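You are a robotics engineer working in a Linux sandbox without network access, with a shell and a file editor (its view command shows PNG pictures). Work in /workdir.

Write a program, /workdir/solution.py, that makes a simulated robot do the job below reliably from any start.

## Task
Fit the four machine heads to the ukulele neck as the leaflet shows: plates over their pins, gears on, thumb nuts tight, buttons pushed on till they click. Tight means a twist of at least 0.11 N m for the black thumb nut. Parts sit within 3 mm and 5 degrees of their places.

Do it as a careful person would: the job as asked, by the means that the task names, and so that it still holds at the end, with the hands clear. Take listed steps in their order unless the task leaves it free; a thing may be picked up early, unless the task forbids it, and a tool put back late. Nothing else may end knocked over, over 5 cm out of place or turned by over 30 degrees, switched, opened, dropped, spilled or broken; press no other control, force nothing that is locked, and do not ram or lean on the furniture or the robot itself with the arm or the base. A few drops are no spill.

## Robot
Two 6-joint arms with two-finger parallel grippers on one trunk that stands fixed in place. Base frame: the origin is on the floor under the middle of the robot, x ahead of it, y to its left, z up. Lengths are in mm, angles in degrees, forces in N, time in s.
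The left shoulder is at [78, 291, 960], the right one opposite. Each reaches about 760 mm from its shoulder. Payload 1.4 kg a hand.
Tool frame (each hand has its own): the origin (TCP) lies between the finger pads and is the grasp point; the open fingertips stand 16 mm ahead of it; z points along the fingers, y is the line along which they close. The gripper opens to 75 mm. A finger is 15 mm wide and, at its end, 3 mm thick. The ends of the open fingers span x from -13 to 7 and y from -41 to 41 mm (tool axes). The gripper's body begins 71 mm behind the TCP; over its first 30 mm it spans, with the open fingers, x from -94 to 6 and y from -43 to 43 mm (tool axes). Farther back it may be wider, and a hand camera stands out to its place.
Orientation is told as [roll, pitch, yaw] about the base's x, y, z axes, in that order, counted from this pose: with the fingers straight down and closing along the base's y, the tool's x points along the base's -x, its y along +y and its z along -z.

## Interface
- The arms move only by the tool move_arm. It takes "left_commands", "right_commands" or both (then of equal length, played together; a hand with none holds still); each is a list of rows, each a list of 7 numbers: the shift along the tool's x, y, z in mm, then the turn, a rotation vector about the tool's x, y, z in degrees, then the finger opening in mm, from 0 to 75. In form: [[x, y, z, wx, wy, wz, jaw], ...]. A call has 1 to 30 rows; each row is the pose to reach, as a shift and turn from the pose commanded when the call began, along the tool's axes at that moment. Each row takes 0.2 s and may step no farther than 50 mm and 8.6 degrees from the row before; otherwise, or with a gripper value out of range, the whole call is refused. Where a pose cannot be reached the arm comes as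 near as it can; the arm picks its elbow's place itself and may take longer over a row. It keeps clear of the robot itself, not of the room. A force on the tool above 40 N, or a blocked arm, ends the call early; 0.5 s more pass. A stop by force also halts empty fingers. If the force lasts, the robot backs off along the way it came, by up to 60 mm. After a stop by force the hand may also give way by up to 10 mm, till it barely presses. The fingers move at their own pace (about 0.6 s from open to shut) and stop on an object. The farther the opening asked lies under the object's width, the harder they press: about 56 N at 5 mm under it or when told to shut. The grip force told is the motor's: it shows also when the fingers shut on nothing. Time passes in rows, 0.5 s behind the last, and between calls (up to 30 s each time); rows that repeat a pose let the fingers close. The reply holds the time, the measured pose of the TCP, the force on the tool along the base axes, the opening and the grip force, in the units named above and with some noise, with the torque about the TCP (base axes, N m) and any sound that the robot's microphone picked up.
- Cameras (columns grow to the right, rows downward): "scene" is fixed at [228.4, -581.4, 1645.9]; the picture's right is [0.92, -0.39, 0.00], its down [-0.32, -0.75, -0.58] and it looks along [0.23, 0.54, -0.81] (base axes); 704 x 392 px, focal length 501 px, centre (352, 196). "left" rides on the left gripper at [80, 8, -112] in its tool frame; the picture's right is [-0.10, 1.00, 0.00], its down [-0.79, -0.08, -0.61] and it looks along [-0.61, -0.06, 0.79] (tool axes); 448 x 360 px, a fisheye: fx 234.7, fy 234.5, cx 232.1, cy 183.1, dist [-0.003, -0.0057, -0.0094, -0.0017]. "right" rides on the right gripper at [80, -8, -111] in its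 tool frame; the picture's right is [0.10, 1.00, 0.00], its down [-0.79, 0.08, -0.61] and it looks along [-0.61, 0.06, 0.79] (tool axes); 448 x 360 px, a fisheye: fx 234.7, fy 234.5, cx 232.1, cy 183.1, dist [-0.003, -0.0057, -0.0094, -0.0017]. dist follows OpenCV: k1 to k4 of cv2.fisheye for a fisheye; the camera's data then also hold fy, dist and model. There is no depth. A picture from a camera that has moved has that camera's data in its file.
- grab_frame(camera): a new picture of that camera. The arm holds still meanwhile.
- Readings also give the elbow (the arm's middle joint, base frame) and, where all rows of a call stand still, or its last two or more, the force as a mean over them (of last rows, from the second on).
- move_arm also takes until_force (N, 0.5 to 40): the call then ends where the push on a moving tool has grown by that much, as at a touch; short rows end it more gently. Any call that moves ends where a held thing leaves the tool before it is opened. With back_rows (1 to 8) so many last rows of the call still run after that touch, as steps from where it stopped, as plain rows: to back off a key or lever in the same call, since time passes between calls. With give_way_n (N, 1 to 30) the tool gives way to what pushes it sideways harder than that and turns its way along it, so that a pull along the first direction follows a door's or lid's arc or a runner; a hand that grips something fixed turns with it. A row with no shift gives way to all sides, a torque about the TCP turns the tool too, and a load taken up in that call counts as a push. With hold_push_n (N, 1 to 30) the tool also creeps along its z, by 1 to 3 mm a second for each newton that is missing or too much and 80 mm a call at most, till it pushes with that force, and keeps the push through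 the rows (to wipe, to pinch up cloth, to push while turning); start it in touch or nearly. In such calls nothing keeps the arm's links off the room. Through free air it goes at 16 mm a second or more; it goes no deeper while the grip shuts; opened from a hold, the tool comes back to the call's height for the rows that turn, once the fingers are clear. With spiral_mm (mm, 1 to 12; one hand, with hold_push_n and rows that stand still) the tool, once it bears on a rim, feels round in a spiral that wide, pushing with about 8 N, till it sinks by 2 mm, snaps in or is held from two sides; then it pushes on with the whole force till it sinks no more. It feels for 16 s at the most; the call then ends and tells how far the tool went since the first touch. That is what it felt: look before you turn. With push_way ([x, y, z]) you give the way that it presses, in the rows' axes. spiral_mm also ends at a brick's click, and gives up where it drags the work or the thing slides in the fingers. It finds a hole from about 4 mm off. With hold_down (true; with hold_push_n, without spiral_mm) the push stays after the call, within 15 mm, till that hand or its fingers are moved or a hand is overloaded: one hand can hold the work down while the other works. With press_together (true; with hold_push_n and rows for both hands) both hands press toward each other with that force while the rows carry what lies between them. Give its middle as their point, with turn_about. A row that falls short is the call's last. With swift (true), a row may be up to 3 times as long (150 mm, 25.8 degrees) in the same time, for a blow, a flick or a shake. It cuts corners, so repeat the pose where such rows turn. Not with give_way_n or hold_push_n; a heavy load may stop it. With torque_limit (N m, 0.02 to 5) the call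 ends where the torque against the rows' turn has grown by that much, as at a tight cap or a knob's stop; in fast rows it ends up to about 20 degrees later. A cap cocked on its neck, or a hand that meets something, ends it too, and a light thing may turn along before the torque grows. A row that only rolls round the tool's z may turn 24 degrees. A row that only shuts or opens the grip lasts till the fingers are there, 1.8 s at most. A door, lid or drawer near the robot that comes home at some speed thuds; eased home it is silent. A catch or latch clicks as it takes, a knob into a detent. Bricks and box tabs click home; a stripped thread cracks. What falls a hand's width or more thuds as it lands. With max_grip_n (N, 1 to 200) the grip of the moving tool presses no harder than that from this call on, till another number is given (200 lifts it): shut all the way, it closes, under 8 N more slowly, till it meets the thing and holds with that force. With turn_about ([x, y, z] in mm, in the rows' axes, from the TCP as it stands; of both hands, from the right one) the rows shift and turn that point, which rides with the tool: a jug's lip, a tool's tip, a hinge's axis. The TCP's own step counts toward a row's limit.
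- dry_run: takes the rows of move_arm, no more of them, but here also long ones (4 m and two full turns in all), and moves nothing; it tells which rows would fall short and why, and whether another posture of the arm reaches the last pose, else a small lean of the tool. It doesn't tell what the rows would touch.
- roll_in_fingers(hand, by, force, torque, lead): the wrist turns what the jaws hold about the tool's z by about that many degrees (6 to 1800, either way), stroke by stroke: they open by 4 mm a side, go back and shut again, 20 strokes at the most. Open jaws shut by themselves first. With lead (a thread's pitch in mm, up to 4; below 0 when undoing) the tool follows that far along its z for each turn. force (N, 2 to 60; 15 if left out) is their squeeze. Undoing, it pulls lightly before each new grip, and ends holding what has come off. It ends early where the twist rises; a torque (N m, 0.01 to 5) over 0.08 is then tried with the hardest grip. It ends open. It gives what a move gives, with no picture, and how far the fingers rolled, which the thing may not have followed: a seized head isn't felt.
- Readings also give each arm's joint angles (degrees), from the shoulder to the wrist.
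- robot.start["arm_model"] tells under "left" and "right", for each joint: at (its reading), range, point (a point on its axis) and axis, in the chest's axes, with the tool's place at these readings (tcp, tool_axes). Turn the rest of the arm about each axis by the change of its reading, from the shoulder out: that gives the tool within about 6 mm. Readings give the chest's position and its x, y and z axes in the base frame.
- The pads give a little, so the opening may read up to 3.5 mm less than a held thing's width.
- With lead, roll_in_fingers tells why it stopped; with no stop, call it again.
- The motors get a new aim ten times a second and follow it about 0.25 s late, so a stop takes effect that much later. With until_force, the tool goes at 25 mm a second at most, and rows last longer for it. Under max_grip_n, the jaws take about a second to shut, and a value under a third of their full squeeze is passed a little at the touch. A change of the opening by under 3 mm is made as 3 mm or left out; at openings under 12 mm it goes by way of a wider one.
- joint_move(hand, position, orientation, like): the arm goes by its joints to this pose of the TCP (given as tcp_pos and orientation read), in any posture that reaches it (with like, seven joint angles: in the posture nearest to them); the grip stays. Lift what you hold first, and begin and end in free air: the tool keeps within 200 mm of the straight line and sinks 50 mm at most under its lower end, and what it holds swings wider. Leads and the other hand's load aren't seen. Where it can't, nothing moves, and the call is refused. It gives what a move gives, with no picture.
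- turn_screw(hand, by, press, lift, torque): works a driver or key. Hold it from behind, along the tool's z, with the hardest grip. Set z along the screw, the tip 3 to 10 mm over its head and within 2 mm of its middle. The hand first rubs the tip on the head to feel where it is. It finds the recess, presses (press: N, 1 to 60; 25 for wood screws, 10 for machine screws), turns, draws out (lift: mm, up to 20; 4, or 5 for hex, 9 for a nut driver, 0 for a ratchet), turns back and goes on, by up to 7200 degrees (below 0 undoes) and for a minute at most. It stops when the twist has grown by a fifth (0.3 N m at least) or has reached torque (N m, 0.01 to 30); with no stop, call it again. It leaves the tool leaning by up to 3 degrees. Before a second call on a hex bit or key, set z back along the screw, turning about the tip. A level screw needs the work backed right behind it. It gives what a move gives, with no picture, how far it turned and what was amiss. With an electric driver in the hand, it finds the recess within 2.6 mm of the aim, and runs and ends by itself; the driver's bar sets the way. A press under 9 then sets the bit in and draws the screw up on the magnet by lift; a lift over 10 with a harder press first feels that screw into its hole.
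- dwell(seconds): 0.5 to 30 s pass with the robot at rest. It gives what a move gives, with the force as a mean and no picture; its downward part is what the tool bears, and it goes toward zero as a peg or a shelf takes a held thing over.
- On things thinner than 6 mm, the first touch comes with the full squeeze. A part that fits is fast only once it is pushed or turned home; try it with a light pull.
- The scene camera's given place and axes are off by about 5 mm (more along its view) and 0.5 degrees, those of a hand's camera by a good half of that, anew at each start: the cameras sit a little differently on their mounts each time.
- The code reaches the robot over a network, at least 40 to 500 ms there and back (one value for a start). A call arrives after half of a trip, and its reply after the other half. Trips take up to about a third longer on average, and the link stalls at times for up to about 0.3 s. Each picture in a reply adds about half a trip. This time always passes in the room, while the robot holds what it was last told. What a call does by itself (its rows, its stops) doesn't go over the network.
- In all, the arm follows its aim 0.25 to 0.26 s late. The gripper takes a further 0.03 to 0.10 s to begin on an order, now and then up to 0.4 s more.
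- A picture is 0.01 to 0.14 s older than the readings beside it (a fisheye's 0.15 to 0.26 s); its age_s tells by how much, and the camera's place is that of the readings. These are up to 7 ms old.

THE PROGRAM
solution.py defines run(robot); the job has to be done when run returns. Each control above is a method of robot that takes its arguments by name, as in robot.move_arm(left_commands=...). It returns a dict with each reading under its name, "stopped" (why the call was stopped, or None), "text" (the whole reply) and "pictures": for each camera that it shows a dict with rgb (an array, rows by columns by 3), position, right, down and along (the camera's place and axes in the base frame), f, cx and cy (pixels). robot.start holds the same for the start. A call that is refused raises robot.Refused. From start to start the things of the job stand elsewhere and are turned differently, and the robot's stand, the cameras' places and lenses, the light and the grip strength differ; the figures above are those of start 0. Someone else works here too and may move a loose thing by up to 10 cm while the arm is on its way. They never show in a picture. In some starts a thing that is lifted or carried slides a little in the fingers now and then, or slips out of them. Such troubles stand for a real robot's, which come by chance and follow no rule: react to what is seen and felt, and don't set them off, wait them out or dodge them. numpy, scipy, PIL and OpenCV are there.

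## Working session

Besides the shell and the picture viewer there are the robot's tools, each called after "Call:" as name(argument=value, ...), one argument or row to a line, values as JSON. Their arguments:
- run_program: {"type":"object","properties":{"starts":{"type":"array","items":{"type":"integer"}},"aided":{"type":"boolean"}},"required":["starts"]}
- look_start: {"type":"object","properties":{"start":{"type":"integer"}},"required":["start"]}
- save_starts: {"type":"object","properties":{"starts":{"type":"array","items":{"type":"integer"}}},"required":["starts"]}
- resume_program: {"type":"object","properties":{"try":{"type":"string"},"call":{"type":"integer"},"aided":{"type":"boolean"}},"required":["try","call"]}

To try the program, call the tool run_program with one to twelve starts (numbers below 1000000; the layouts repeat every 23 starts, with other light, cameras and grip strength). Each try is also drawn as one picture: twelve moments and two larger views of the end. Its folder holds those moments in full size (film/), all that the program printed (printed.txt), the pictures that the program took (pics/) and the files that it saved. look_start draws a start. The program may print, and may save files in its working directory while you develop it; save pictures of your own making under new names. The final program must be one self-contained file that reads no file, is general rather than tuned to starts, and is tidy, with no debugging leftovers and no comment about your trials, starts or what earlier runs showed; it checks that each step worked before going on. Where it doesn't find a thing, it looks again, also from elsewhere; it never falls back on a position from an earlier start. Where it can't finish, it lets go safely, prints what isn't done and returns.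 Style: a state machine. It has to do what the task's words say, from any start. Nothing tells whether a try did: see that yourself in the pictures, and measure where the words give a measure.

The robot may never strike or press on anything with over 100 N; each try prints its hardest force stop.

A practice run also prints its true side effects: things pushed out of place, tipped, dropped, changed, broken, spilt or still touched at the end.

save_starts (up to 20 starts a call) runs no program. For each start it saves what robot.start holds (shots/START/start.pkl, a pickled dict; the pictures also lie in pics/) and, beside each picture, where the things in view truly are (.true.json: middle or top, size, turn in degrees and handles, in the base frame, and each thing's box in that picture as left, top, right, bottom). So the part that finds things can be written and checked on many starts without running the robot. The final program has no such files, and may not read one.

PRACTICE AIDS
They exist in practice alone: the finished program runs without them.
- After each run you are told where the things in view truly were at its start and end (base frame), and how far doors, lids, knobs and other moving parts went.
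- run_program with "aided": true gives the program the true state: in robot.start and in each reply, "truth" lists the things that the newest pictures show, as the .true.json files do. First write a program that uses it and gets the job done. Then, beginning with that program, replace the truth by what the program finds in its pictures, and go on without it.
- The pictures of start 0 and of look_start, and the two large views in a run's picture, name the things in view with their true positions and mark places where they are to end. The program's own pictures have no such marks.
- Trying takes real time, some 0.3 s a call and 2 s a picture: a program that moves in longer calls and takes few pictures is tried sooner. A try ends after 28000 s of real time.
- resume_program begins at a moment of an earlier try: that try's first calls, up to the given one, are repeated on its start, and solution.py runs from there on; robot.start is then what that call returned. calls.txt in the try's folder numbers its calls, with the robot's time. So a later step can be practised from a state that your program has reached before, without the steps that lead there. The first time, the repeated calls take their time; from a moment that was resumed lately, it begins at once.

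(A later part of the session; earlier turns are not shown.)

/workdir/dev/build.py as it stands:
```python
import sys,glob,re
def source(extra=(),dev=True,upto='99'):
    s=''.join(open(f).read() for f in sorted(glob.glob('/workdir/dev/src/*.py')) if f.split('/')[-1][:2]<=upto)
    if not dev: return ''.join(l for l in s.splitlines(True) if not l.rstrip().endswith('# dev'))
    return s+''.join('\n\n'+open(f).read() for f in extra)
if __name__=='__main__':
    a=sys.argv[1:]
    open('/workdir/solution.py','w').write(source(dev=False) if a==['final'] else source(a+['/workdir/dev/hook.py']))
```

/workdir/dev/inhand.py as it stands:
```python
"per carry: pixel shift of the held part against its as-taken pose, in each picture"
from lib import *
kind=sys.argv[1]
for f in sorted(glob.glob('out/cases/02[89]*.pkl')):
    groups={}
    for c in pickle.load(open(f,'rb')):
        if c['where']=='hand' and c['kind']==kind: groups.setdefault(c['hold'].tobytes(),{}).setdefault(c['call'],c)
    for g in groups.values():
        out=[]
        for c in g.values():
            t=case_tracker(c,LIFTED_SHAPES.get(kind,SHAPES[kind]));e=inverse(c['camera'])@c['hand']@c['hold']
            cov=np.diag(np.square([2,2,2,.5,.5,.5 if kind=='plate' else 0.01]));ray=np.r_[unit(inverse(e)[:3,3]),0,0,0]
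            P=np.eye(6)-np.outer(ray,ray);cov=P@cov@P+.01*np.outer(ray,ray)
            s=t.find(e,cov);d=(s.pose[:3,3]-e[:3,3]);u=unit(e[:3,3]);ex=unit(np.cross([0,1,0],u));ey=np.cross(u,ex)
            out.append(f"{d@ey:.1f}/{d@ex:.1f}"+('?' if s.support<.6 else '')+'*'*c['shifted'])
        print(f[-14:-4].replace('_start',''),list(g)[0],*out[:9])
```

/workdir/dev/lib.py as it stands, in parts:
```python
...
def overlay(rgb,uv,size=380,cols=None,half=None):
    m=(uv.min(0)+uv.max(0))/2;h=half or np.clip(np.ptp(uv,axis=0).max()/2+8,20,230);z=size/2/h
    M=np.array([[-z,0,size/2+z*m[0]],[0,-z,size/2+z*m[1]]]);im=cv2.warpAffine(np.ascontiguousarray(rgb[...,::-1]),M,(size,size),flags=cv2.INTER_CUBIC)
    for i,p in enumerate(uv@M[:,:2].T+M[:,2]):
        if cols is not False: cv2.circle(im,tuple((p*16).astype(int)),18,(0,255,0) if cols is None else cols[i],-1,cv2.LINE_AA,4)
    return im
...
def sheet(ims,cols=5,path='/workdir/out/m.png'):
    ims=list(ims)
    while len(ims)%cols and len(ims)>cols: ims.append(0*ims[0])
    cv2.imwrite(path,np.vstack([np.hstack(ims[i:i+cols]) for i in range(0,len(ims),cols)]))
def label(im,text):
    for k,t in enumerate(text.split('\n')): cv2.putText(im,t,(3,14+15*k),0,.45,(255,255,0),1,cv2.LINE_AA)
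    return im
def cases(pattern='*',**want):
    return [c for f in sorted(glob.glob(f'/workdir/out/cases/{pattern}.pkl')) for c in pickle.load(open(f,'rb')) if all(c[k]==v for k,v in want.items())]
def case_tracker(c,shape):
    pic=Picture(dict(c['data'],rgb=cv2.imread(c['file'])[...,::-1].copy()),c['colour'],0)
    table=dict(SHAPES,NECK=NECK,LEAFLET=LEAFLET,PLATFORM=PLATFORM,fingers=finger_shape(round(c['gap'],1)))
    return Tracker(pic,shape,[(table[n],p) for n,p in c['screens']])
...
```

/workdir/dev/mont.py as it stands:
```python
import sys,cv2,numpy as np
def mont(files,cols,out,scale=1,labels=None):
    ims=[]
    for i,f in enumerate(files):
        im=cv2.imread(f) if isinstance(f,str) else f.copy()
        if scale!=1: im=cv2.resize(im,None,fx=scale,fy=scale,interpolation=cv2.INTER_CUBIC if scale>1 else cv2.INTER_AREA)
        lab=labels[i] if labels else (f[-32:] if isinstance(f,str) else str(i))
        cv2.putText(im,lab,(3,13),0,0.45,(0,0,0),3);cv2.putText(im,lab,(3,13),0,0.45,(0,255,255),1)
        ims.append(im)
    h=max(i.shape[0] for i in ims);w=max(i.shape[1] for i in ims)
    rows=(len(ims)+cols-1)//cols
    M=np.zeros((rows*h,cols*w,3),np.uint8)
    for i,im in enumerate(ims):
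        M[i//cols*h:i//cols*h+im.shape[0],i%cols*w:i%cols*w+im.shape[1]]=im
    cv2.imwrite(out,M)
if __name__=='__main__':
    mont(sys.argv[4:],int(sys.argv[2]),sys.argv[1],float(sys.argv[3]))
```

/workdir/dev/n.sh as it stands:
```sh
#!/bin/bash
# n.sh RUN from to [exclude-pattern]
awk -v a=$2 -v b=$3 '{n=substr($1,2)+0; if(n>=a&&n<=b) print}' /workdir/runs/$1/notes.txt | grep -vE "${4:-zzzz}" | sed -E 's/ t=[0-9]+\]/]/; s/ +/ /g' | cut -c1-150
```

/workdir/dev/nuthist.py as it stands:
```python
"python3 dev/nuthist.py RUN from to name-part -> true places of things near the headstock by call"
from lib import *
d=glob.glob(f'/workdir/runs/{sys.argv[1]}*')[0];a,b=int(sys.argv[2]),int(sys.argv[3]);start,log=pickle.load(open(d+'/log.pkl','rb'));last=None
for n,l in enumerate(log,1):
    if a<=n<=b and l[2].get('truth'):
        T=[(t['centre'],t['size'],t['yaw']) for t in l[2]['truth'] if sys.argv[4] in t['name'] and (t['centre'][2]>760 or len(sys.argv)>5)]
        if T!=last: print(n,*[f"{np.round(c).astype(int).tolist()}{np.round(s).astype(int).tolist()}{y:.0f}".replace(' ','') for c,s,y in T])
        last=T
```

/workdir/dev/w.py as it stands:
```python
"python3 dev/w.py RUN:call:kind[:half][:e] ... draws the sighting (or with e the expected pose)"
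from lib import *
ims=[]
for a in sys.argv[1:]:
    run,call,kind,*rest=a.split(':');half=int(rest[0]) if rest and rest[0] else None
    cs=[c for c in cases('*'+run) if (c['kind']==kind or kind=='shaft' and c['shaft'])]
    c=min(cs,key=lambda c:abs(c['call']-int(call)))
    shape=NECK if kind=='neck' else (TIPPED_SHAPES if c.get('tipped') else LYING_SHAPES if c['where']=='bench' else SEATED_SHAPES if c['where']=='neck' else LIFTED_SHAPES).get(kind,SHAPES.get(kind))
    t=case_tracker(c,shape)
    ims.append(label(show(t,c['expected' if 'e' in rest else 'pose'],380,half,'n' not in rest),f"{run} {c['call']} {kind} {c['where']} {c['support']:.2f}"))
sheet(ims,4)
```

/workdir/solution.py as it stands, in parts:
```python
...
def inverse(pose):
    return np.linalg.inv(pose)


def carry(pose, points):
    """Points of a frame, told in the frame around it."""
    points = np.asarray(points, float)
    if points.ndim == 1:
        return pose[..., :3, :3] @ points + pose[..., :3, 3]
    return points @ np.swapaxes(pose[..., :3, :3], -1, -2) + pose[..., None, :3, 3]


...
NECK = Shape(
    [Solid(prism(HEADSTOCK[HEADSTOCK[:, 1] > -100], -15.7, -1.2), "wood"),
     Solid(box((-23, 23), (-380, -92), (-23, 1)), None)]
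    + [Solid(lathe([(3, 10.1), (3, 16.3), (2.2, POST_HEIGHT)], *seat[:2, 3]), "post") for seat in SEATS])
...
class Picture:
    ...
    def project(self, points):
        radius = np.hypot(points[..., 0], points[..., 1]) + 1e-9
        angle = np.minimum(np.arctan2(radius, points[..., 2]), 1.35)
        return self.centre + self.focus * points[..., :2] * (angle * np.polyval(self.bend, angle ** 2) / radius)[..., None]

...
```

View /workdir/out/m.png

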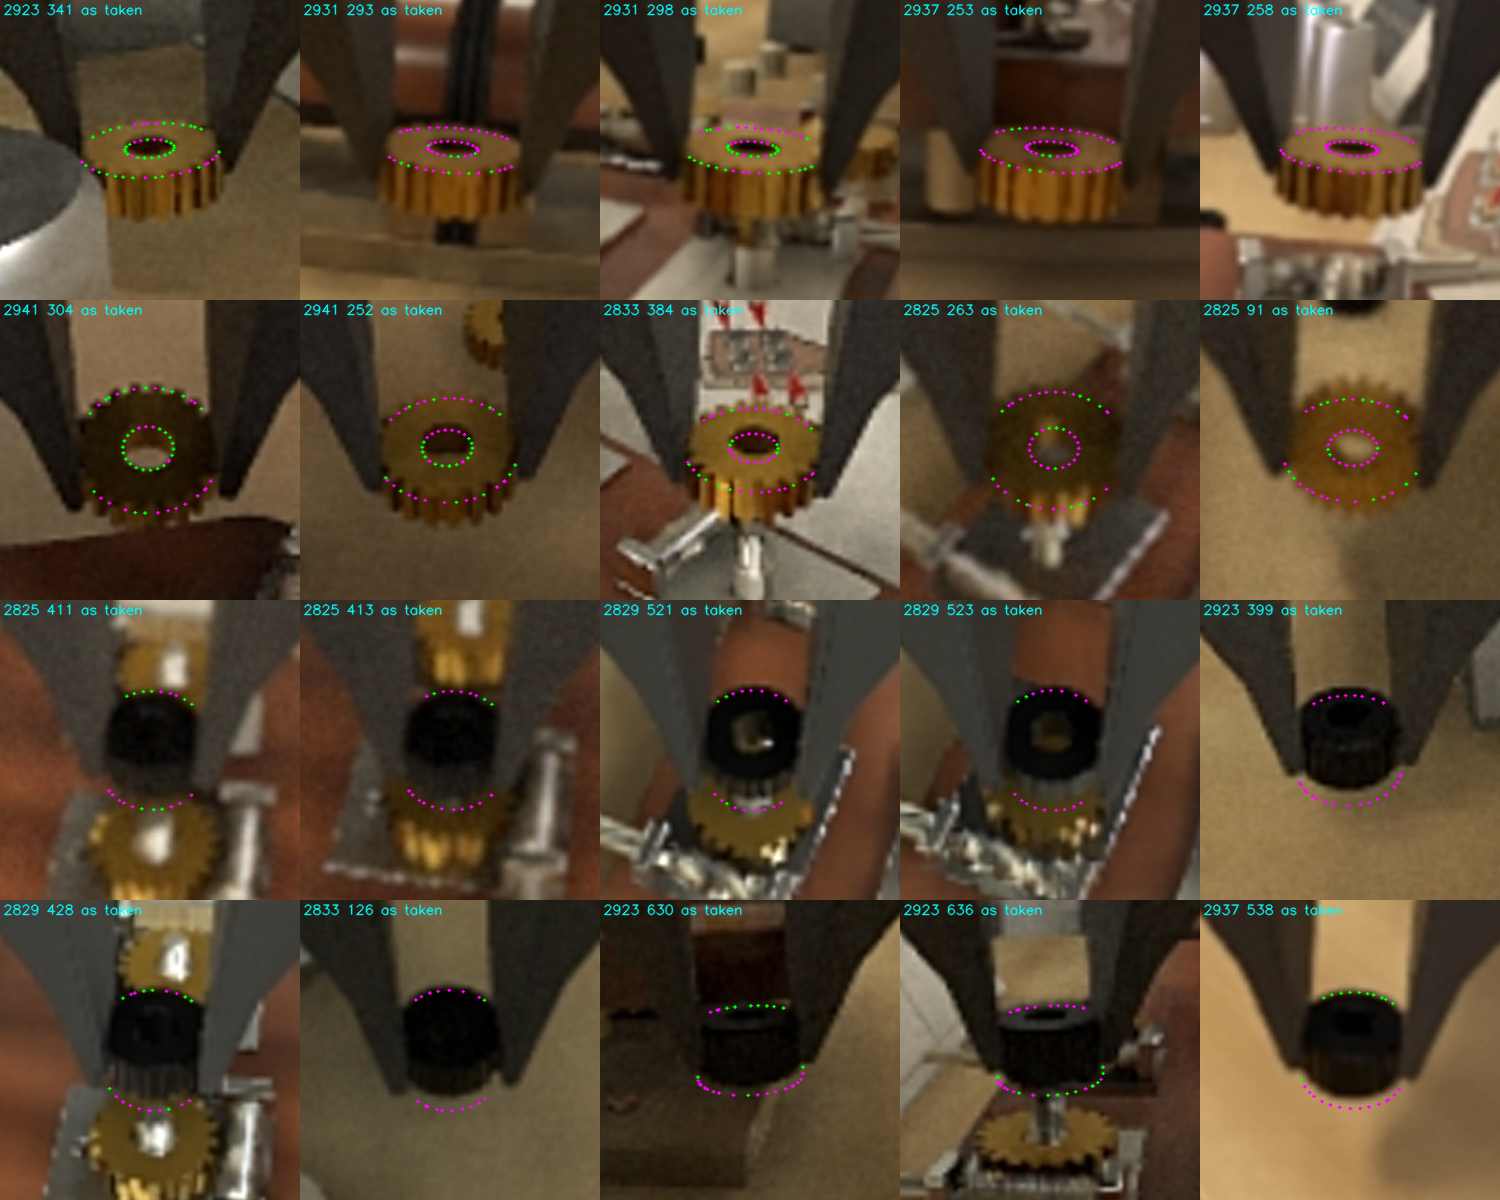

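```bash
cd /workdir && python3 - <<'EOF'
import sys;sys.path.insert(0,'dev')
from lib import *
d='runs/029_start23';start,log=pickle.load(open(d+'/log.pkl','rb'));seen={}
for n,l in enumerate(log,1):
    for t in l[2].get('truth') or []:
        if 'nut' in t['name'] and t['centre'][2]<750: seen.setdefault(tuple(t['centre']),[]).append((n,l[0][:4]))
for k,v in seen.items(): print(k,len(v),[a for a,b in v if b=='grab'][:30])
print([n for n,l in enumerate(log,1) if l[0]=='grab_frame'][:40])
EOF
grep -n "FOUND\|SURVEYED" runs/029_start23/notes.txt | cut -c1-600; python3 dev/inhand.py plate | cut -c1-90 | awk '{printf "%s | ", $0} NR%3==0{print ""}'
```

```text
(612.0, 193.0, 745.0) 396 [2, 4, 6, 8, 11, 13, 15, 18, 20, 22, 24, 26, 29, 31, 33, 35, 37, 40, 42, 45, 47, 50, 52, 54, 57, 59, 61, 63, 65, 68]
(574.0, 133.0, 745.0) 499 [2, 4, 6, 8, 11, 13, 15, 18, 20, 22, 24, 26, 29, 31, 33, 35, 37, 40, 42, 45, 47, 50, 52, 54, 57, 59, 61, 63, 65, 68]
(515.0, 114.0, 745.0) 627 [2, 4, 6, 8, 11, 13, 15, 18, 20, 22, 24, 26, 29, 31, 33, 35, 37, 40, 42, 45, 47, 50, 52, 54, 57, 59, 61, 63, 65, 68]
(597.0, 26.0, 745.0) 24 [334, 336, 341, 410, 461, 623, 625, 630]
(612.0, 194.0, 747.0) 1 []
(513.0, 113.0, 746.0) 1 []
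[2, 4, 6, 8, 11, 13, 15, 18, 20, 22, 24, 26, 29, 31, 33, 35, 37, 40, 42, 45, 47, 50, 52, 54, 57, 59, 61, 63, 65, 68, 70, 72, 74, 77, 80, 82, 87, 89, 95, 97]
30:[65 t=216] FOUND ('nut', 1.0, 504.0, 122.0) ('nut', 0.96, 600.0, 204.0) ('nut', 0.9, 566.0, 146.0)
34:[77 t=253] FOUND ('nut', 0.99, 505.0, 122.0) ('nut', 0.97, 600.0, 204.0) ('nut', 0.95, 565.0, 144.0) ('nut', 0.62, 574.0, -113.0)
35:[77 t=253] SURVEYED ('button', 1.0, 465.0, 74.0) ('button', 1.0, 470.0, 194.0) ('button', 1.0, 364.0, 121.0) ('button', 1.0, 370.0, 41.0) ('nut', 0.97, 600.0, 204.0) ('nut', 0.95, 565.0, 144.0) ('gear', 0.96, 668.0, 248.0) ('gear', 0.96, 311.0, 36.0) ('gear', 0.94, 421.0, 145.0) ('gear', 0.93, 593.0, -110.0) ('nut', 0.99, 505.0, 122.0) ('plate', 0.88, 454.0, -2.0) ('plate', 0.84, 412.0, -91.0) ('plate', 0.8, 387.0, -169.0) ('plate', 0.78, 457.0, -232.0) ('button', 0.5, 497.0, 291.0) ('button', 0.46, 440.0, 341.0) ('button', 0.43, 494.0, 352.0) ('button', 0.38, 439.0, 281.0) ('button', 0.37,
84:[115 t=379] FOUND ('gear', 0.67, 592.0, -110.0)
114:[152 t=476] FOUND ('gear', 0.65, 601.0, -42.0)
388:[361 t=1008] FOUND ('gear', 0.67, 601.0, -41.0)
932:[758 t=2114] FOUND
935:[769 t=2152] FOUND
942:[780 t=2191] FOUND
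946:[794 t=2237] FOUND
953:[805 t=2276] FOUND
957:[819 t=2321] FOUND
2825 104 -1.1/0.1 -0.9/0.1 -1.0/0.1 -1.0/0.1 | 2825 128 -0.2/0.3 -0.2/0.4 | 2825 147 -1.4/-0.4?* | 
2825 161 -0.3/-0.4? -0.3/-0.3 | 2825 181 0.1/0.1 | 2825 195 -0.3/0.0 -0.0/-0.3 | 
2829 77 0.4/-0.1 0.2/-0.0 | 2829 96 0.5/0.1 0.2/0.1 0.2/0.1 | 2829 136 0.3/-0.1 0.1/-0.3 0.2/-0.2 0.1/-0.2 | 
2829 161 -2.4/-1.0?* | 2829 175 0.1/-0.1 0.4/-0.1 | 2830 78 0.5/0.1 | 
2830 100 0.0/0.4 -0.1/0.4 -0.1/0.3 | 2830 121 0.0/-0.1 0.1/-0.1 | 2830 140 0.4/-0.4 | 
2830 156 0.2/-0.5?* 0.1/-0.4 | 2830 172 -0.2/-0.7?* -0.1/-0.6* | 2830 188 0.1/-0.4?* -0.7/-0.2* -0.2/-0.3 -0.4/-0.2 | 
2830 213 0.7/-0.1 | 2830 228 0.5/0.0* 0.4/-0.4 0.3/-0.3* 0.4/-0.3* | 2830 249 0.4/0.0 -0.7/-0.2* 0.1/-0.1* | 
2830 269 3.3/-0.9?* 3.6/-1.4? 3.4/-1.4?* 3.7/-1.5?* | 2833 148 -2.4/-0.5?* -2.9/-0.8? -3.0/-0.9? -3.9/-0.9? | 2833 172 0.5/0.2 0.3/0.2 0.2/0.2 0.4/0.3 | 
2833 196 -0.0/0.3 | 2833 212 0.2/-0.6?* 0.3/-0.7* | 2833 228 -0.2/-0.4?* -0.3/-0.9* | 
2833 244 0.4/-0.5? -0.1/-0.5 -0.0/-0.6 -0.1/-0.5 | 2833 269 0.2/0.2 | 2833 284 1.2/0.1 -0.2/-0.1* -0.2/-0.1 0.4/-0.0? | 
2923 87 0.6/0.4 0.9/0.3 | 2923 163 -1.7/-0.5 -2.0/-1.1* -2.4/-1.3 -2.6/-1.4 -2.3/-1.5* -2.5/-1.9 | 2923 190 -1.9/-0.3?* -1.9/-0.7? -3.2/-1.4 -2.9/-1.3 -3.0/-1.4? | 
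2923 215 0.6/0.5 0.6/0.3 | 2923 231 0.3/-0.5 0.5/-0.0 0.5/-0.3 0.5/-0.3* -0.6/-0.2 | 2923 258 0.1/0.4 -0.2/0.0 | 
2923 274 1.0/-0.4 0.6/0.2 0.6/0.1 | 2931 114 0.8/0.1 0.4/0.3 0.3/0.2 0.3/0.3 | 2931 136 0.0/0.2 0.2/0.2 0.1/0.2 0.1/0.1 0.2/0.1 | 
2931 161 1.5/0.1 1.4/0.1 | 2931 177 0.6/-0.3 0.8/0.1 0.6/-0.1 | 2931 196 0.5/0.4 -2.1/-0.6?* | 
2931 211 -0.0/0.2* -0.7/0.0 -0.6/-0.2 | 2937 70 0.1/0.5 -0.0/0.3 -0.0/0.3 | 2937 90 0.2/0.5 | 
2937 109 0.5/0.2 0.4/0.4 0.4/0.3 | 2937 145 0.7/0.4 0.9/0.2 | 2937 161 -0.0/-0.2 0.1/-0.4? 0.3/-0.2 | 
2937 191 -1.2/0.0 -2.0/-0.1 -1.9/-0.1 | 2941 112 0.5/0.3 0.2/0.3 0.1/0.2 | 2941 131 -0.2/0.2 -0.5/0.1 -0.9/-0.1 | 
2941 152 0.8/-0.2 0.3/-0.3 | 2941 168 -0.1/-0.2 -0.5/-0.5 -0.5/-0.4 | 2941 192 1.1/-0.9 0.4/-0.6 | 
2941 208 -0.1/-0.8 -0.9/-0.9? -0.7/-0.6 | 
```

View /workdir/runs/029_start23/film.png

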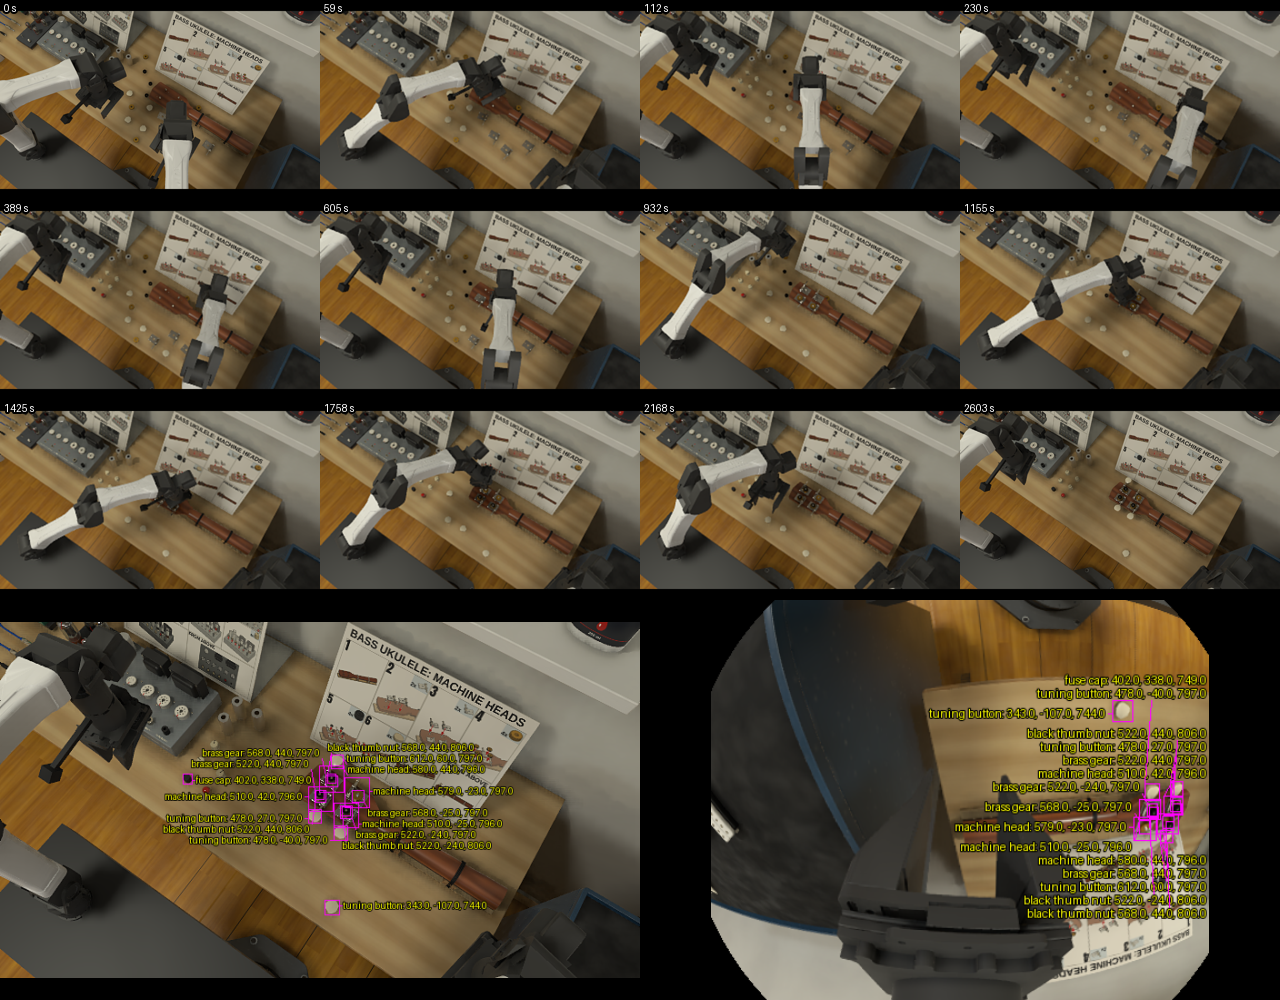

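```bash
cd /workdir && for s in 23 31 37 41; do d=runs/029_start$s; ls -l --time-style=+%T $d/pics/*_*.png | awk '{print $6}' | sort | sed -n '1p;$p' | tr '\n' ' '; ls -l --time-style=+%T $d/notes.txt $d/solution.py | awk '{print $6}' | tr '\n' ' '; echo; done
cat > dev/t4.py <<'EOF'
"crops round a true place in given calls"
from lib import *
d=glob.glob(f'/workdir/runs/{sys.argv[1]}*')[0];name=sys.argv[2];start,log=pickle.load(open(d+'/log.pkl','rb'))
C={c['call']:c for c in cases(sys.argv[1])};ims=[]
for a in sys.argv[3:]:
    lo,hi=map(int,a.split('-'))
    for n,c in C.items():
        if lo<=n<=hi:
            t=case_tracker(c,NECK);uv=t.picture.project(carry(inverse(c['camera'])@c['neck'],np.array([eval(name)],float)))
            dist=np.linalg.norm(carry(inverse(c['camera'])@c['neck'],eval(name)))
            ims.append(label(overlay(cv2.imread(c['file'])[...,::-1],uv,300,False,235*55/dist),f'{n} {dist:.0f}'))
sheet(ims,5)
EOF
python3 dev/t4.py 029_start41 "(0,-25,8)" 452-472; cp out/m.png out/a.png; python3 dev/t4.py 029_start31 "(35,-5,8)" 563-590;  python3 -c "
import cv2,numpy as np
cv2.imwrite('out/m.png',np.vstack([cv2.imread('out/a.png'),cv2.imread('out/m.png')]))"
```

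```text
00:00:00 00:00:00 18:18:29 17:35:03 
00:00:00 00:00:00 18:08:14 17:35:04 
00:00:00 00:00:00 18:21:35 17:35:03 
00:00:00 00:00:00 18:16:47 17:35:02 
```

View /workdir/out/m.png

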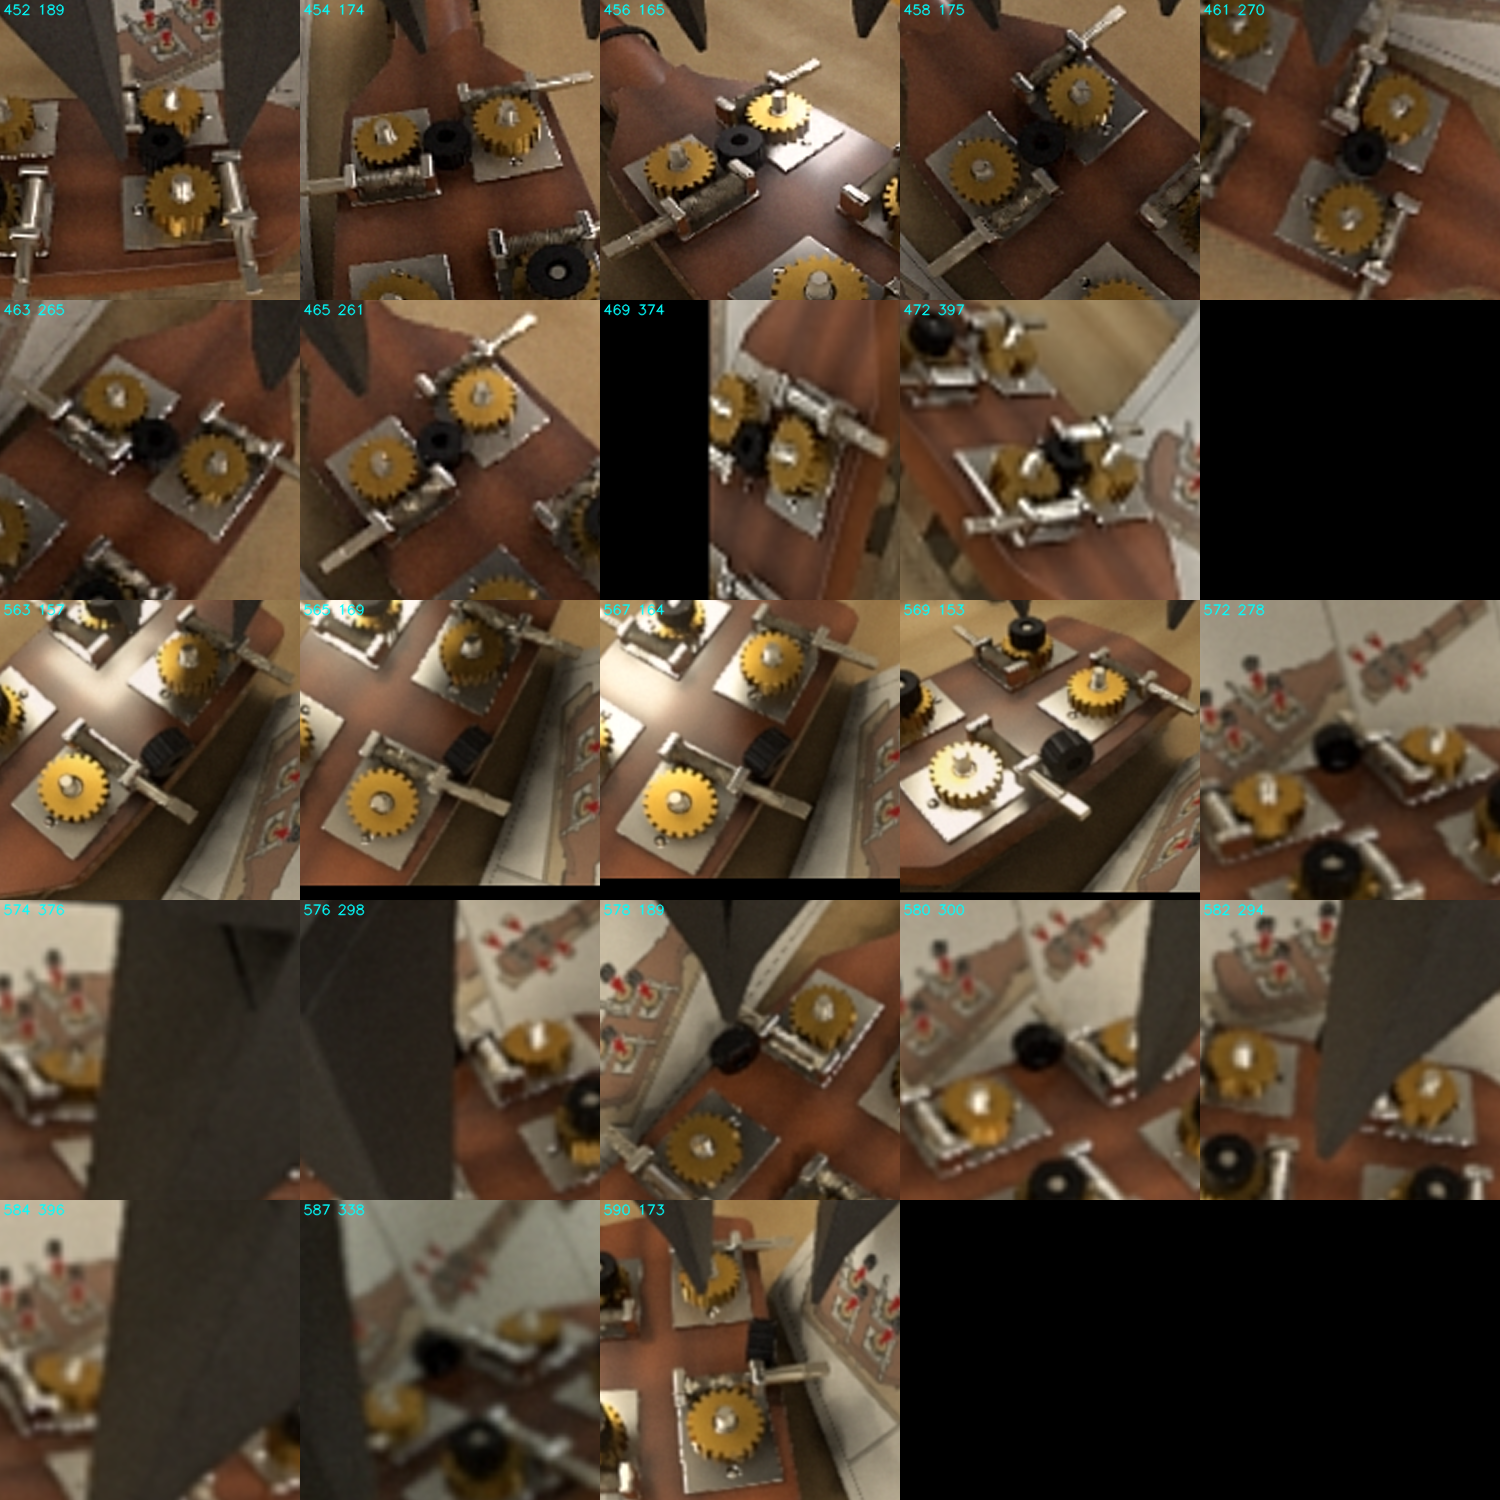

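```bash
cd /workdir && bash dev/n.sh 029_start23 77 160 "see neck|STATE (choose|approach)" | cut -c1-125| grep -v SURVEYED | sed -n '1,4p;36,100p'; python3 dev/nuthist.py 029_start23 90 160 gear 1 | sed -E 's/\[24,24,8\]//g' | cut -c1-100 | head -30
```

```text
[77] FOUND ('nut', 0.99, 505.0, 122.0) ('nut', 0.97, 600.0, 204.0) ('nut', 0.95, 565.0, 144.0) ('nut', 0.62, 574.0, -113.0)
[77] STATE make_room
[77] PLAN plate aside [454.07 -1.65 741.02] left 0.0 35.0 False 19.91 5.52 [356.9 -26.05 734.87] 0.0
[80] see plate ok sup 0.65 n 138 sur 1.8 [-0.09 0.94 -0.18 0.15 0.56 0.05]
[120] slid [ 13.35 -39.4 -0. ] [ 25. -43.3 0. ] [-6. 0.2 2.9]
[125] poke [-7.25 -2.81 -1. ] [-0.2 1.4 2.3]
[126] slid [ 1.06 -7.42 -0. ] [11.65 -3.9 0. ] [-5.9 0.4 2.1]
[131] poke [-6.64 -3.31 -1.3 ] [-1.1 0.3 1.7]
[132] slid [-0.88 -2.06 -0. ] [10.59 3.52 0. ] [-4.9 -0.6 0.6]
[135] PLAN gear aside [ 605.86 -159.36 742.46] right 0.0 25.0 False 29.05 16.07 [405. 84. 738.46] 0.0
[137] STATE pick
[140] touch -0.58
[141] pick off [ 0.78 0.14 -0.1 0.03 0.2 -0.16]
[142] gap 0.0 42.9
[142] TROUBLE the fingers did not close on the brass gear
[142] STATE recover
[144] STATE find_again
[152] FOUND ('gear', 0.65, 601.0, -42.0)
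[152] PLAN plate 0 [411.63 -90.62 744.64] left 0.0 20.0 True 7.26 3.83 [515.89 49.72 788.44] 0.84
[156] see plate ok sup 0.89 n 138 sur 1.2 [-0.33 -0.87 0.46 0.05 0.27 -0.55]
[156] confirm plate 0.9 0.46 [-0.14 -0.02 0. 0. 0. 0.04] True
[156] STATE pick
[158] see plate ok sup 0.83 n 147 sur 2.7 [ 0.07 0.7 0.49 0.05 0.26 -0.12]
[159] touch -0.65
[160] pick off [ 0.11 0.96 -0.18 -0.06 -0.11 0.04]
90 [596,-118,744][24,23,8]20 [430,139,744][24,23,8]40 [319,33,744][24,23,8]-169 [682,237,744][24,23,
116 [607,-50,744][24,23,8]11 [430,139,744][24,23,8]40 [319,33,744][24,23,8]-169 [682,237,744][24,23,
```

```bash
cd /workdir && bash dev/n.sh 029_start37 266 322 "see neck|STATE (choose|approach)" | cut -c1-125 | head -60; grep -h "straighten off\|shaft gap" runs/029*/notes.txt | cut -c1-70 | paste - - | head -12; for s in 23 37 41; do grep -h "HEIGHT\|shaft gap\|STATE tighten" runs/029_start$s/notes.txt | awk '/HEIGHT/{printf "%s/%s:%s ",$4,$5,$NF} /shaft/{printf "S "} /tighten/{printf "T "}' | tr -d ']'; echo; done
```

```text
[266] coax 5 [ 5.26 -9.03 8.76 -2.16 -1.02 -0.19] [ 3.4 -1.1 0.1]
[266] TROUBLE the brass gear does not go down its post
[266] STATE recover
[266] STATE put_back
[271] see gear ok sup 0.54 n 69 sur 0.3 [-0.24 -0.03 0.06 -0.01 0.15 0. ]
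[272] set down at -5.29 [0.3 0.3 0.3]
[274] PLAN gear 2 [ 338.32 -280.89 747.36] right 120.0 10.0 True 4.94 2.64 [ 464.8 -337.68 795.24] -90.94
[277] see gear ok sup 0.98 n 59 sur 4.3 [ 7.52 1. -0.38 -0.01 -0.06 -0.07]
[277] confirm gear 0.65 0.47 [-0.22 -0.86 0. 0. 0. 44.8 ] True
[277] STATE pick
[279] see gear ok sup 0.88 n 65 sur 2.4 [ 0.65 -0.65 -0.16 -0.04 -0.06 0. ]
[280] touch -0.91
[281] pick off [-0.61 -0.15 0. -0.02 0.08 -0.02]
[282] gap 22.8 58.8
[284] see gear ok sup 0.90 n 52 sur 1.0 [ 0.49 -0.14 0.23 0.09 -0.14 0.01]
[284] STATE bring
[286] see gear ok sup 0.90 n 52 sur 0.9 [ 0.05 -0.06 0.1 0. 0.11 0. ]
[286] line up [ 0.67 0.76 12.1 0.07 0.06 -0.04]
[288] see gear ok sup 0.87 n 52 sur 1.0 [ 0.07 -0.04 0.04 0.17 0.03 0.01]
[288] line up [-0.52 0.51 0.45 0.29 0.1 0.14]
[288] STATE put_on
[289] lower 11 0 [-1.44 0.49 9.66 0.07 0.18 -0.09] [ 0.1 0. -0.3]
[290] lower 4.6 0 [-0.2 -0.41 5.05 -0.01 -0.22 -0.21] [ 0.1 -0.4 0.4]
[291] lower 0 3 [-0.15 0.41 -0.13 0.17 -0.14 -0.08] [0. 0. 2.]
[291] STATE release
[293] STATE check
[294] see gear ok sup 0.75 n 53 sur 1.7 [-0. 0.7 -0.16 -0.32 0.02 0.04]
[294] AFTER gear [-0.08 0.55 -0.03 -0.28 -0.03 -0. ]
[294] PLAN gear 3 [ 191.99 -293.02 747.97] left 0.0 -30.0 True inf inf [ 414.44 -383.42 795.94] 134.15
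[294] SLIDE 11.17 [50. 0. 0.]
[294] STATE slide_out
[297] see gear ok sup 0.98 n 48 sur 0.8 [-0.79 2.37 0.05 0.04 0.01 -0.02]
[297] confirm gear 0.53 0.28 [ 0.29 -0.67 0. 0. 0. 0. ] True
[299] poke [2.13 0.32 6.47] [-0.8 0.5 2.2]
[300] slid [53.69 1.64 -0. ] [50. 0. 0.] [-1.8 0.1 1.7]
[303] see gear ok sup 1.00 n 48 sur 0.4 [-2.32 1.12 -0.03 0.01 -0. 0. ]
[303] confirm gear 0.34 0.27 [ 0.08 -0.55 0. 0. 0. 0. ] True
[303] TROUBLE the brass gear has not come along
[303] STATE recover
[303] STATE find_again
[309] FOUND ('gear', 0.87, 242.0, -291.0)
[309] PLAN gear 3 [ 242.35 -290.51 748.01] right 75.0 5.0 True 5.59 3.2 [ 414.52 -383.52 796. ] -15.85
[311] see gear ok sup 0.90 n 58 sur 0.6 [ 0.53 1.73 -0.03 -0. -0. -0.01]
[311] confirm gear 0.75 0.46 [-0.53 -0.9 0. 0. 0. 0. ] True
[311] STATE pick
[313] see gear ok sup 0.86 n 65 sur 0.6 [ 0.25 0.13 0.03 0.03 -0.02 -0.01]
[315] touch -0.64
[316] pick off [-0.13 -0.07 -0.04 -0.02 0.04 0.02]
[317] gap 22.5 58.7
[319] see gear ok sup 0.75 n 52 sur 0.5 [ 0.18 0.03 0.14 -0.14 -0.21 -0.01]
[319] STATE bring
[321] see gear ok sup 0.77 n 52 sur 1.4 [ 0.08 -0.09 0.22 0.06 -0.6 -0. ]
[321] line up [ 0.96 -1.31 11.93 -0.26 -0.21 0.1 ]
[455 t=1296] straighten off [ 0.05  0.19 -0.01  0.04 -0.02 -0.11]	[456 t=1298] shaft gap 4.0
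[548 t=1565] straighten off [-0.78  0.71 -0.83 -0.19 -0.08  0.14]	[549 t=1566] shaft gap 4.2
[693 t=1941] straighten off [-2.02 -0.96 -1.01  0.11 -0.22 -0.08]	[694 t=1943] shaft gap 4.0
[463 t=1280] straighten off [-0.11 -0.36  0.04 -0.22 -0.06 -0.01]	[464 t=1282] shaft gap 4.2
[387 t=1177] straighten off [ 0.24 -0.23  0.62  0.08 -0.1   0.06]	[388 t=1179] shaft gap 4.2
[494 t=1504] straighten off [ 0.51 -0.01  0.67  0.04  0.01 -0.01]	[495 t=1505] shaft gap 4.2
[586 t=1776] straighten off [ 0.47 -0.34 -0.22  0.03  0.09 -0.06]	[587 t=1778] shaft gap 4.2
[725 t=2150] straighten off [ 0.48  0.04 -0.16 -0.01  0.05 -0.18]	[726 t=2152] shaft gap 4.2
[739 t=2191] straighten off [ 0.52 -0.02  0.49 -0.09  0.06  0.05]	[740 t=2193] shaft gap 4.2
[389 t=1062] straighten off [-0.5   0.29  0.79 -0.05 -0.12 -0.15]	[390 t=1064] shaft gap 4.4
[627 t=1699] straighten off [-0.47 -0.13  0.54 -0.11 -0.25 -0.14]	[628 t=1701] shaft gap 4.1
5.03/0:-2.15 5.3/0: 4.73/312:-3.02 3.84/624:-2.42 3.4/936:-2.83 2.12/1248:-2.76 1.09/1560:-2.87 S 1.22/1560:-0.68 1.24/1560: 0.22/1872:-0.29 -0.46/2184:-0.47 T -0.57/2184:-0.47 6.0/0:-1.24 5.72/0:-3.14 4.98/240:-2.22 3.77/480:-1.39 2.77/720:-2.31 2.17/960:-2.98 S 2.37/960:0.19 2.51/960:-0.14 1.4/1200:-1.45 0.45/1440:-0.54 -0.28/1680:-0.74 -0.66/1920:-0.55 -1.26/2160:-0.47 T -1.15/2160:-1.11 6.0/0:0.17 5.8/0: 5.18/168:0.27 4.6/336:0.71 4.4/504:0.03 4.1/672:0.37 3.39/840:0.25 3.01/1008:0.71 2.82/1176:0.26 2.13/1344:0.33 S 1.74/1344: 1.7/1344:-1.11 1.56/1512:-0.42 1.04/1680:-0.29 0.54/1848:-0.74 0.14/2016:-0.34 -0.35/2184:-0.86 -0.33/2268:-0.92 T -0.61/2268:-0.65 
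1.4/0:6.99 3.05/0:3.67 2.85/360:5.91 2.91/720:0. 1.97/1080:7.84 S 2.07/1080:0.41 1.77/1080:0.02 1.08/1440:-0.82 0.56/1800:-0.31 -0.64/2160:0.05 -1.35/2520:-0.16 T -1.41/2520:-0.69 6.02/0:-0.61 5.86/0:-0.69 4.86/336:-1.07 3.77/672:-1.09 2.86/1008:-0.82 1.37/1344:-0.81 S 1.33/1344:0.54 1.38/1344:0.65 0.48/1680:0.05 -0.49/2016:0.41 -0.71/2352:0.27 T -0.83/2352:-0.62 5.99/0:-0.64 5.89/0:0.15 4.46/360:0.55 3.35/720: 1.95/1080:1.15 S 2.03/1080:-0.32 2.06/1080:0.48 1.13/1440:1.31 0.11/1800:0.02 -0.83/2160:0.08 T -0.69/2160:-0.65 6.03/0:-0.16 5.92/0: 4.56/360:0.66 3.96/720:0.59 2.95/1080:-0. 1.95/1440:-0. 0.95/1800:-0. -0.04/2160:-0.57 S -0.37/2160:-0.16 -0.37/2160:0.63 S -0.31/2160: -0.91/2160:0.63 -0.91/2340:0. T -0.81/2340: 
6.07/0: 6.01/0:1.89 4.97/360:1.82 4.06/720:1.91 2.76/1080:1.95 1.97/1440:1.62 1.0/1800: S 4.43/1800:0.44 3.15/1800:-0.89 0.87/2160:-1.06 0.58/2340: T 0.55/2340:-1.47 6.2/0:1.68 6.2/0:0.38 6.2/0:1.36 6.2/0:0.34 6.2/0:1.26 6.2/0:0.23 5.54/0:0.27 3.88/0:1.32 3.14/360:1.19 2.26/720:1.45 S 2.16/900:-0.15 2.13/900:1.11 1.3/1080:1.49 0.67/1440:0.54 -0.42/1800:0.43 -1.51/2160:1.04 T -1.59/2160:0.67 5.88/0:0.65 4.01/0:0.34 4.25/120:0.95 4.23/240:1.11 3.78/360:0.93 3.32/480:1.71 2.95/600:0.75 3.13/720:1.68 2.94/840:1.06 2.03/960: 2.2/1080:1.64 1.75/1200:1.52 1.36/1320:1.33 1.15/1440:1.01 0.87/1560:1.35 0.33/1680:0.63 0.31/1800: 0.07/1920:1.41 -0.59/2040:0.64 -0.77/2160:1.03 -1.45/2280:1.17 T -1.39/2280:0.63 
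```

```bash
cd /workdir && bash dev/n.sh 029_start37 345 380 "straddle|STROKE" | cut -c1-120 | head -42; python3 dev/w.py 029_start37:350:nut:50 029_start37:353:nut:50 029_start37:356:nut:50 029_start37:353:plate 029_start37:356:plate 029_start37:365:plate 029_start37:353:neck 029_start37:365:neck 029_start41:392:nut:50 029_start41:395:nut:50 029_start23:103:gear:50 029_start23:118:gear:50:e; python3 dev/nuthist.py 029_start37 340 380 machine | cut -c1-150 | head -5;  bash dev/n.sh 029_start23 100 120 "see neck"| cut -c1-120
```

```text
[346] STATE check
[347] see neck ok sup 0.81 n 156 sur 0.8 [-0.29 -0.02 -0.36 -0.02 0.04 -0.04]
[347] see nut ok sup 0.92 n 25 sur 0.8 [-0.12 -0.2 -0.21 -0.02 -0.03 0.01]
[347] AFTER nut [-0.06 -0.15 6.14 -0.02 -0.02 -0. ]
[347] ARC right 0.0 [ 84 -96]
[347] STATE run_down
[349] see neck ok sup 0.67 n 152 sur 3.0 [ 2.52 -0.66 1.07 0.05 -0.33 -0.51]
[349] see nut* ok sup 0.83 n 24 sur 3.8 [-1.1 -0.39 -4.78 0.08 -0.2 0.12]
[349] see plate ok sup 0.73 n 110 sur 5.4 [-2.53 -0.27 0.39 0.05 0.07 7.17]
[349] HEIGHT 1.4 0 skew 5.66 [-1.9 -0.47 -0.06 0.02 0.03 6.99]
[352] see neck ok sup 0.63 n 161 sur 0.5 [ 0.21 -0.12 0.3 -0.03 -0.04 0.03]
[352] see nut ok sup 0.88 n 26 sur 3.3 [-0.04 0.85 1.94 -0.02 -0.01 -0.11]
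[352] see plate ok sup 0.56 n 100 sur 2.5 [-1.04 -0.16 -0.16 -0.01 -0.03 3.71]
[352] HEIGHT 3.05 0 skew 2.99 [-0.85 -0.23 0.01 0.01 -0.03 3.67]
[362] see neck ok sup 0.70 n 151 sur 1.0 [-0.25 0.37 0.39 -0.01 -0. 0.17]
[362] see nut ok sup 0.86 n 29 sur 2.2 [ 0.15 0.44 0.99 -0.05 0.03 -0.07]
[362] see plate ok sup 0.61 n 92 sur 2.6 [-0.54 0.17 -0.15 0.01 -0.04 5.97]
[362] HEIGHT 2.85 360 skew 4.61 [-0.41 0.04 0. 0.02 -0.02 5.91]
[371] see neck ok sup 0.60 n 152 sur 0.9 [ 0.15 0.16 0.59 -0.03 -0.07 0.11]
[371] see nut ok sup 0.86 n 29 sur 2.8 [ 0.18 0.56 1.16 0.02 -0.02 -0.1 ]
[371] see plate NO sup 0.42 n 93 sur 3.0 [-1.4 0.06 0.1 0. -0.05 2.87]
[371] HEIGHT 2.91 720 skew 0.0 [ 0. 0. 0. 0. -0. 0.]
[380] see neck ok sup 0.69 n 148 sur 0.4 [ 0.29 0.09 0.32 0.02 -0.07 -0.01]
[380] see nut ok sup 0.69 n 29 sur 1.2 [ 0.15 0.24 0.14 0.02 0.01 -0.07]
[380] see plate ok sup 0.78 n 91 sur 3.2 [-0.22 -0.01 0.11 -0.01 0.06 7.88]
[380] HEIGHT 1.97 1080 skew 6.26 [-0.2 0.03 0.02 -0. 0.03 7.84]
[380] STATE straighten
340 [425,-297,799][44,13,56]-127 [430,-391,797][44,13,56]45 [477,-342,797][44,13,56]45 [378,-343,797][44,13,56]-136
[100] gap 25.8 54.8
[102] see button ok sup 1.00 n 52 sur 3.5 [ 0.27 0.11 1.16 -0.09 1.93 0.52]
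[102] STATE restage
[104] see button ok sup 0.88 n 51 sur 2.7 [ 0.65 0.15 0.84 -0.13 1.16 -1.02]
[105] set down at 1.09 [0.1 0.3 5. ]
[107] STATE choose
[107] STATE approach
[107] PLAN gear aside [ 592.74 -109.69 742.55] left 0.0 -30.0 True inf inf [515.88 49.66 790.5 ] 75.81
[107] SLIDE 21.09 [ 25. -43.3 0. ]
[107] STATE slide_out
[109] STATE find_again
[115] FOUND ('gear', 0.67, 592.0, -110.0)
[115] STATE choose
[115] STATE approach
[115] PLAN gear aside [ 592.33 -110.48 742.46] left 0.0 -30.0 True inf inf [515.87 49.68 790.41] 75.82
[115] SLIDE 21.24 [ 25. -43.3 0. ]
[115] STATE slide_out
[119] poke [-5.78 -4.27 -1.13] [-0.4 -0.3 0.4]
[120] slid [ 13.35 -39.4 -0. ] [ 25. -43.3 0. ] [-6. 0.2 2.9]
```

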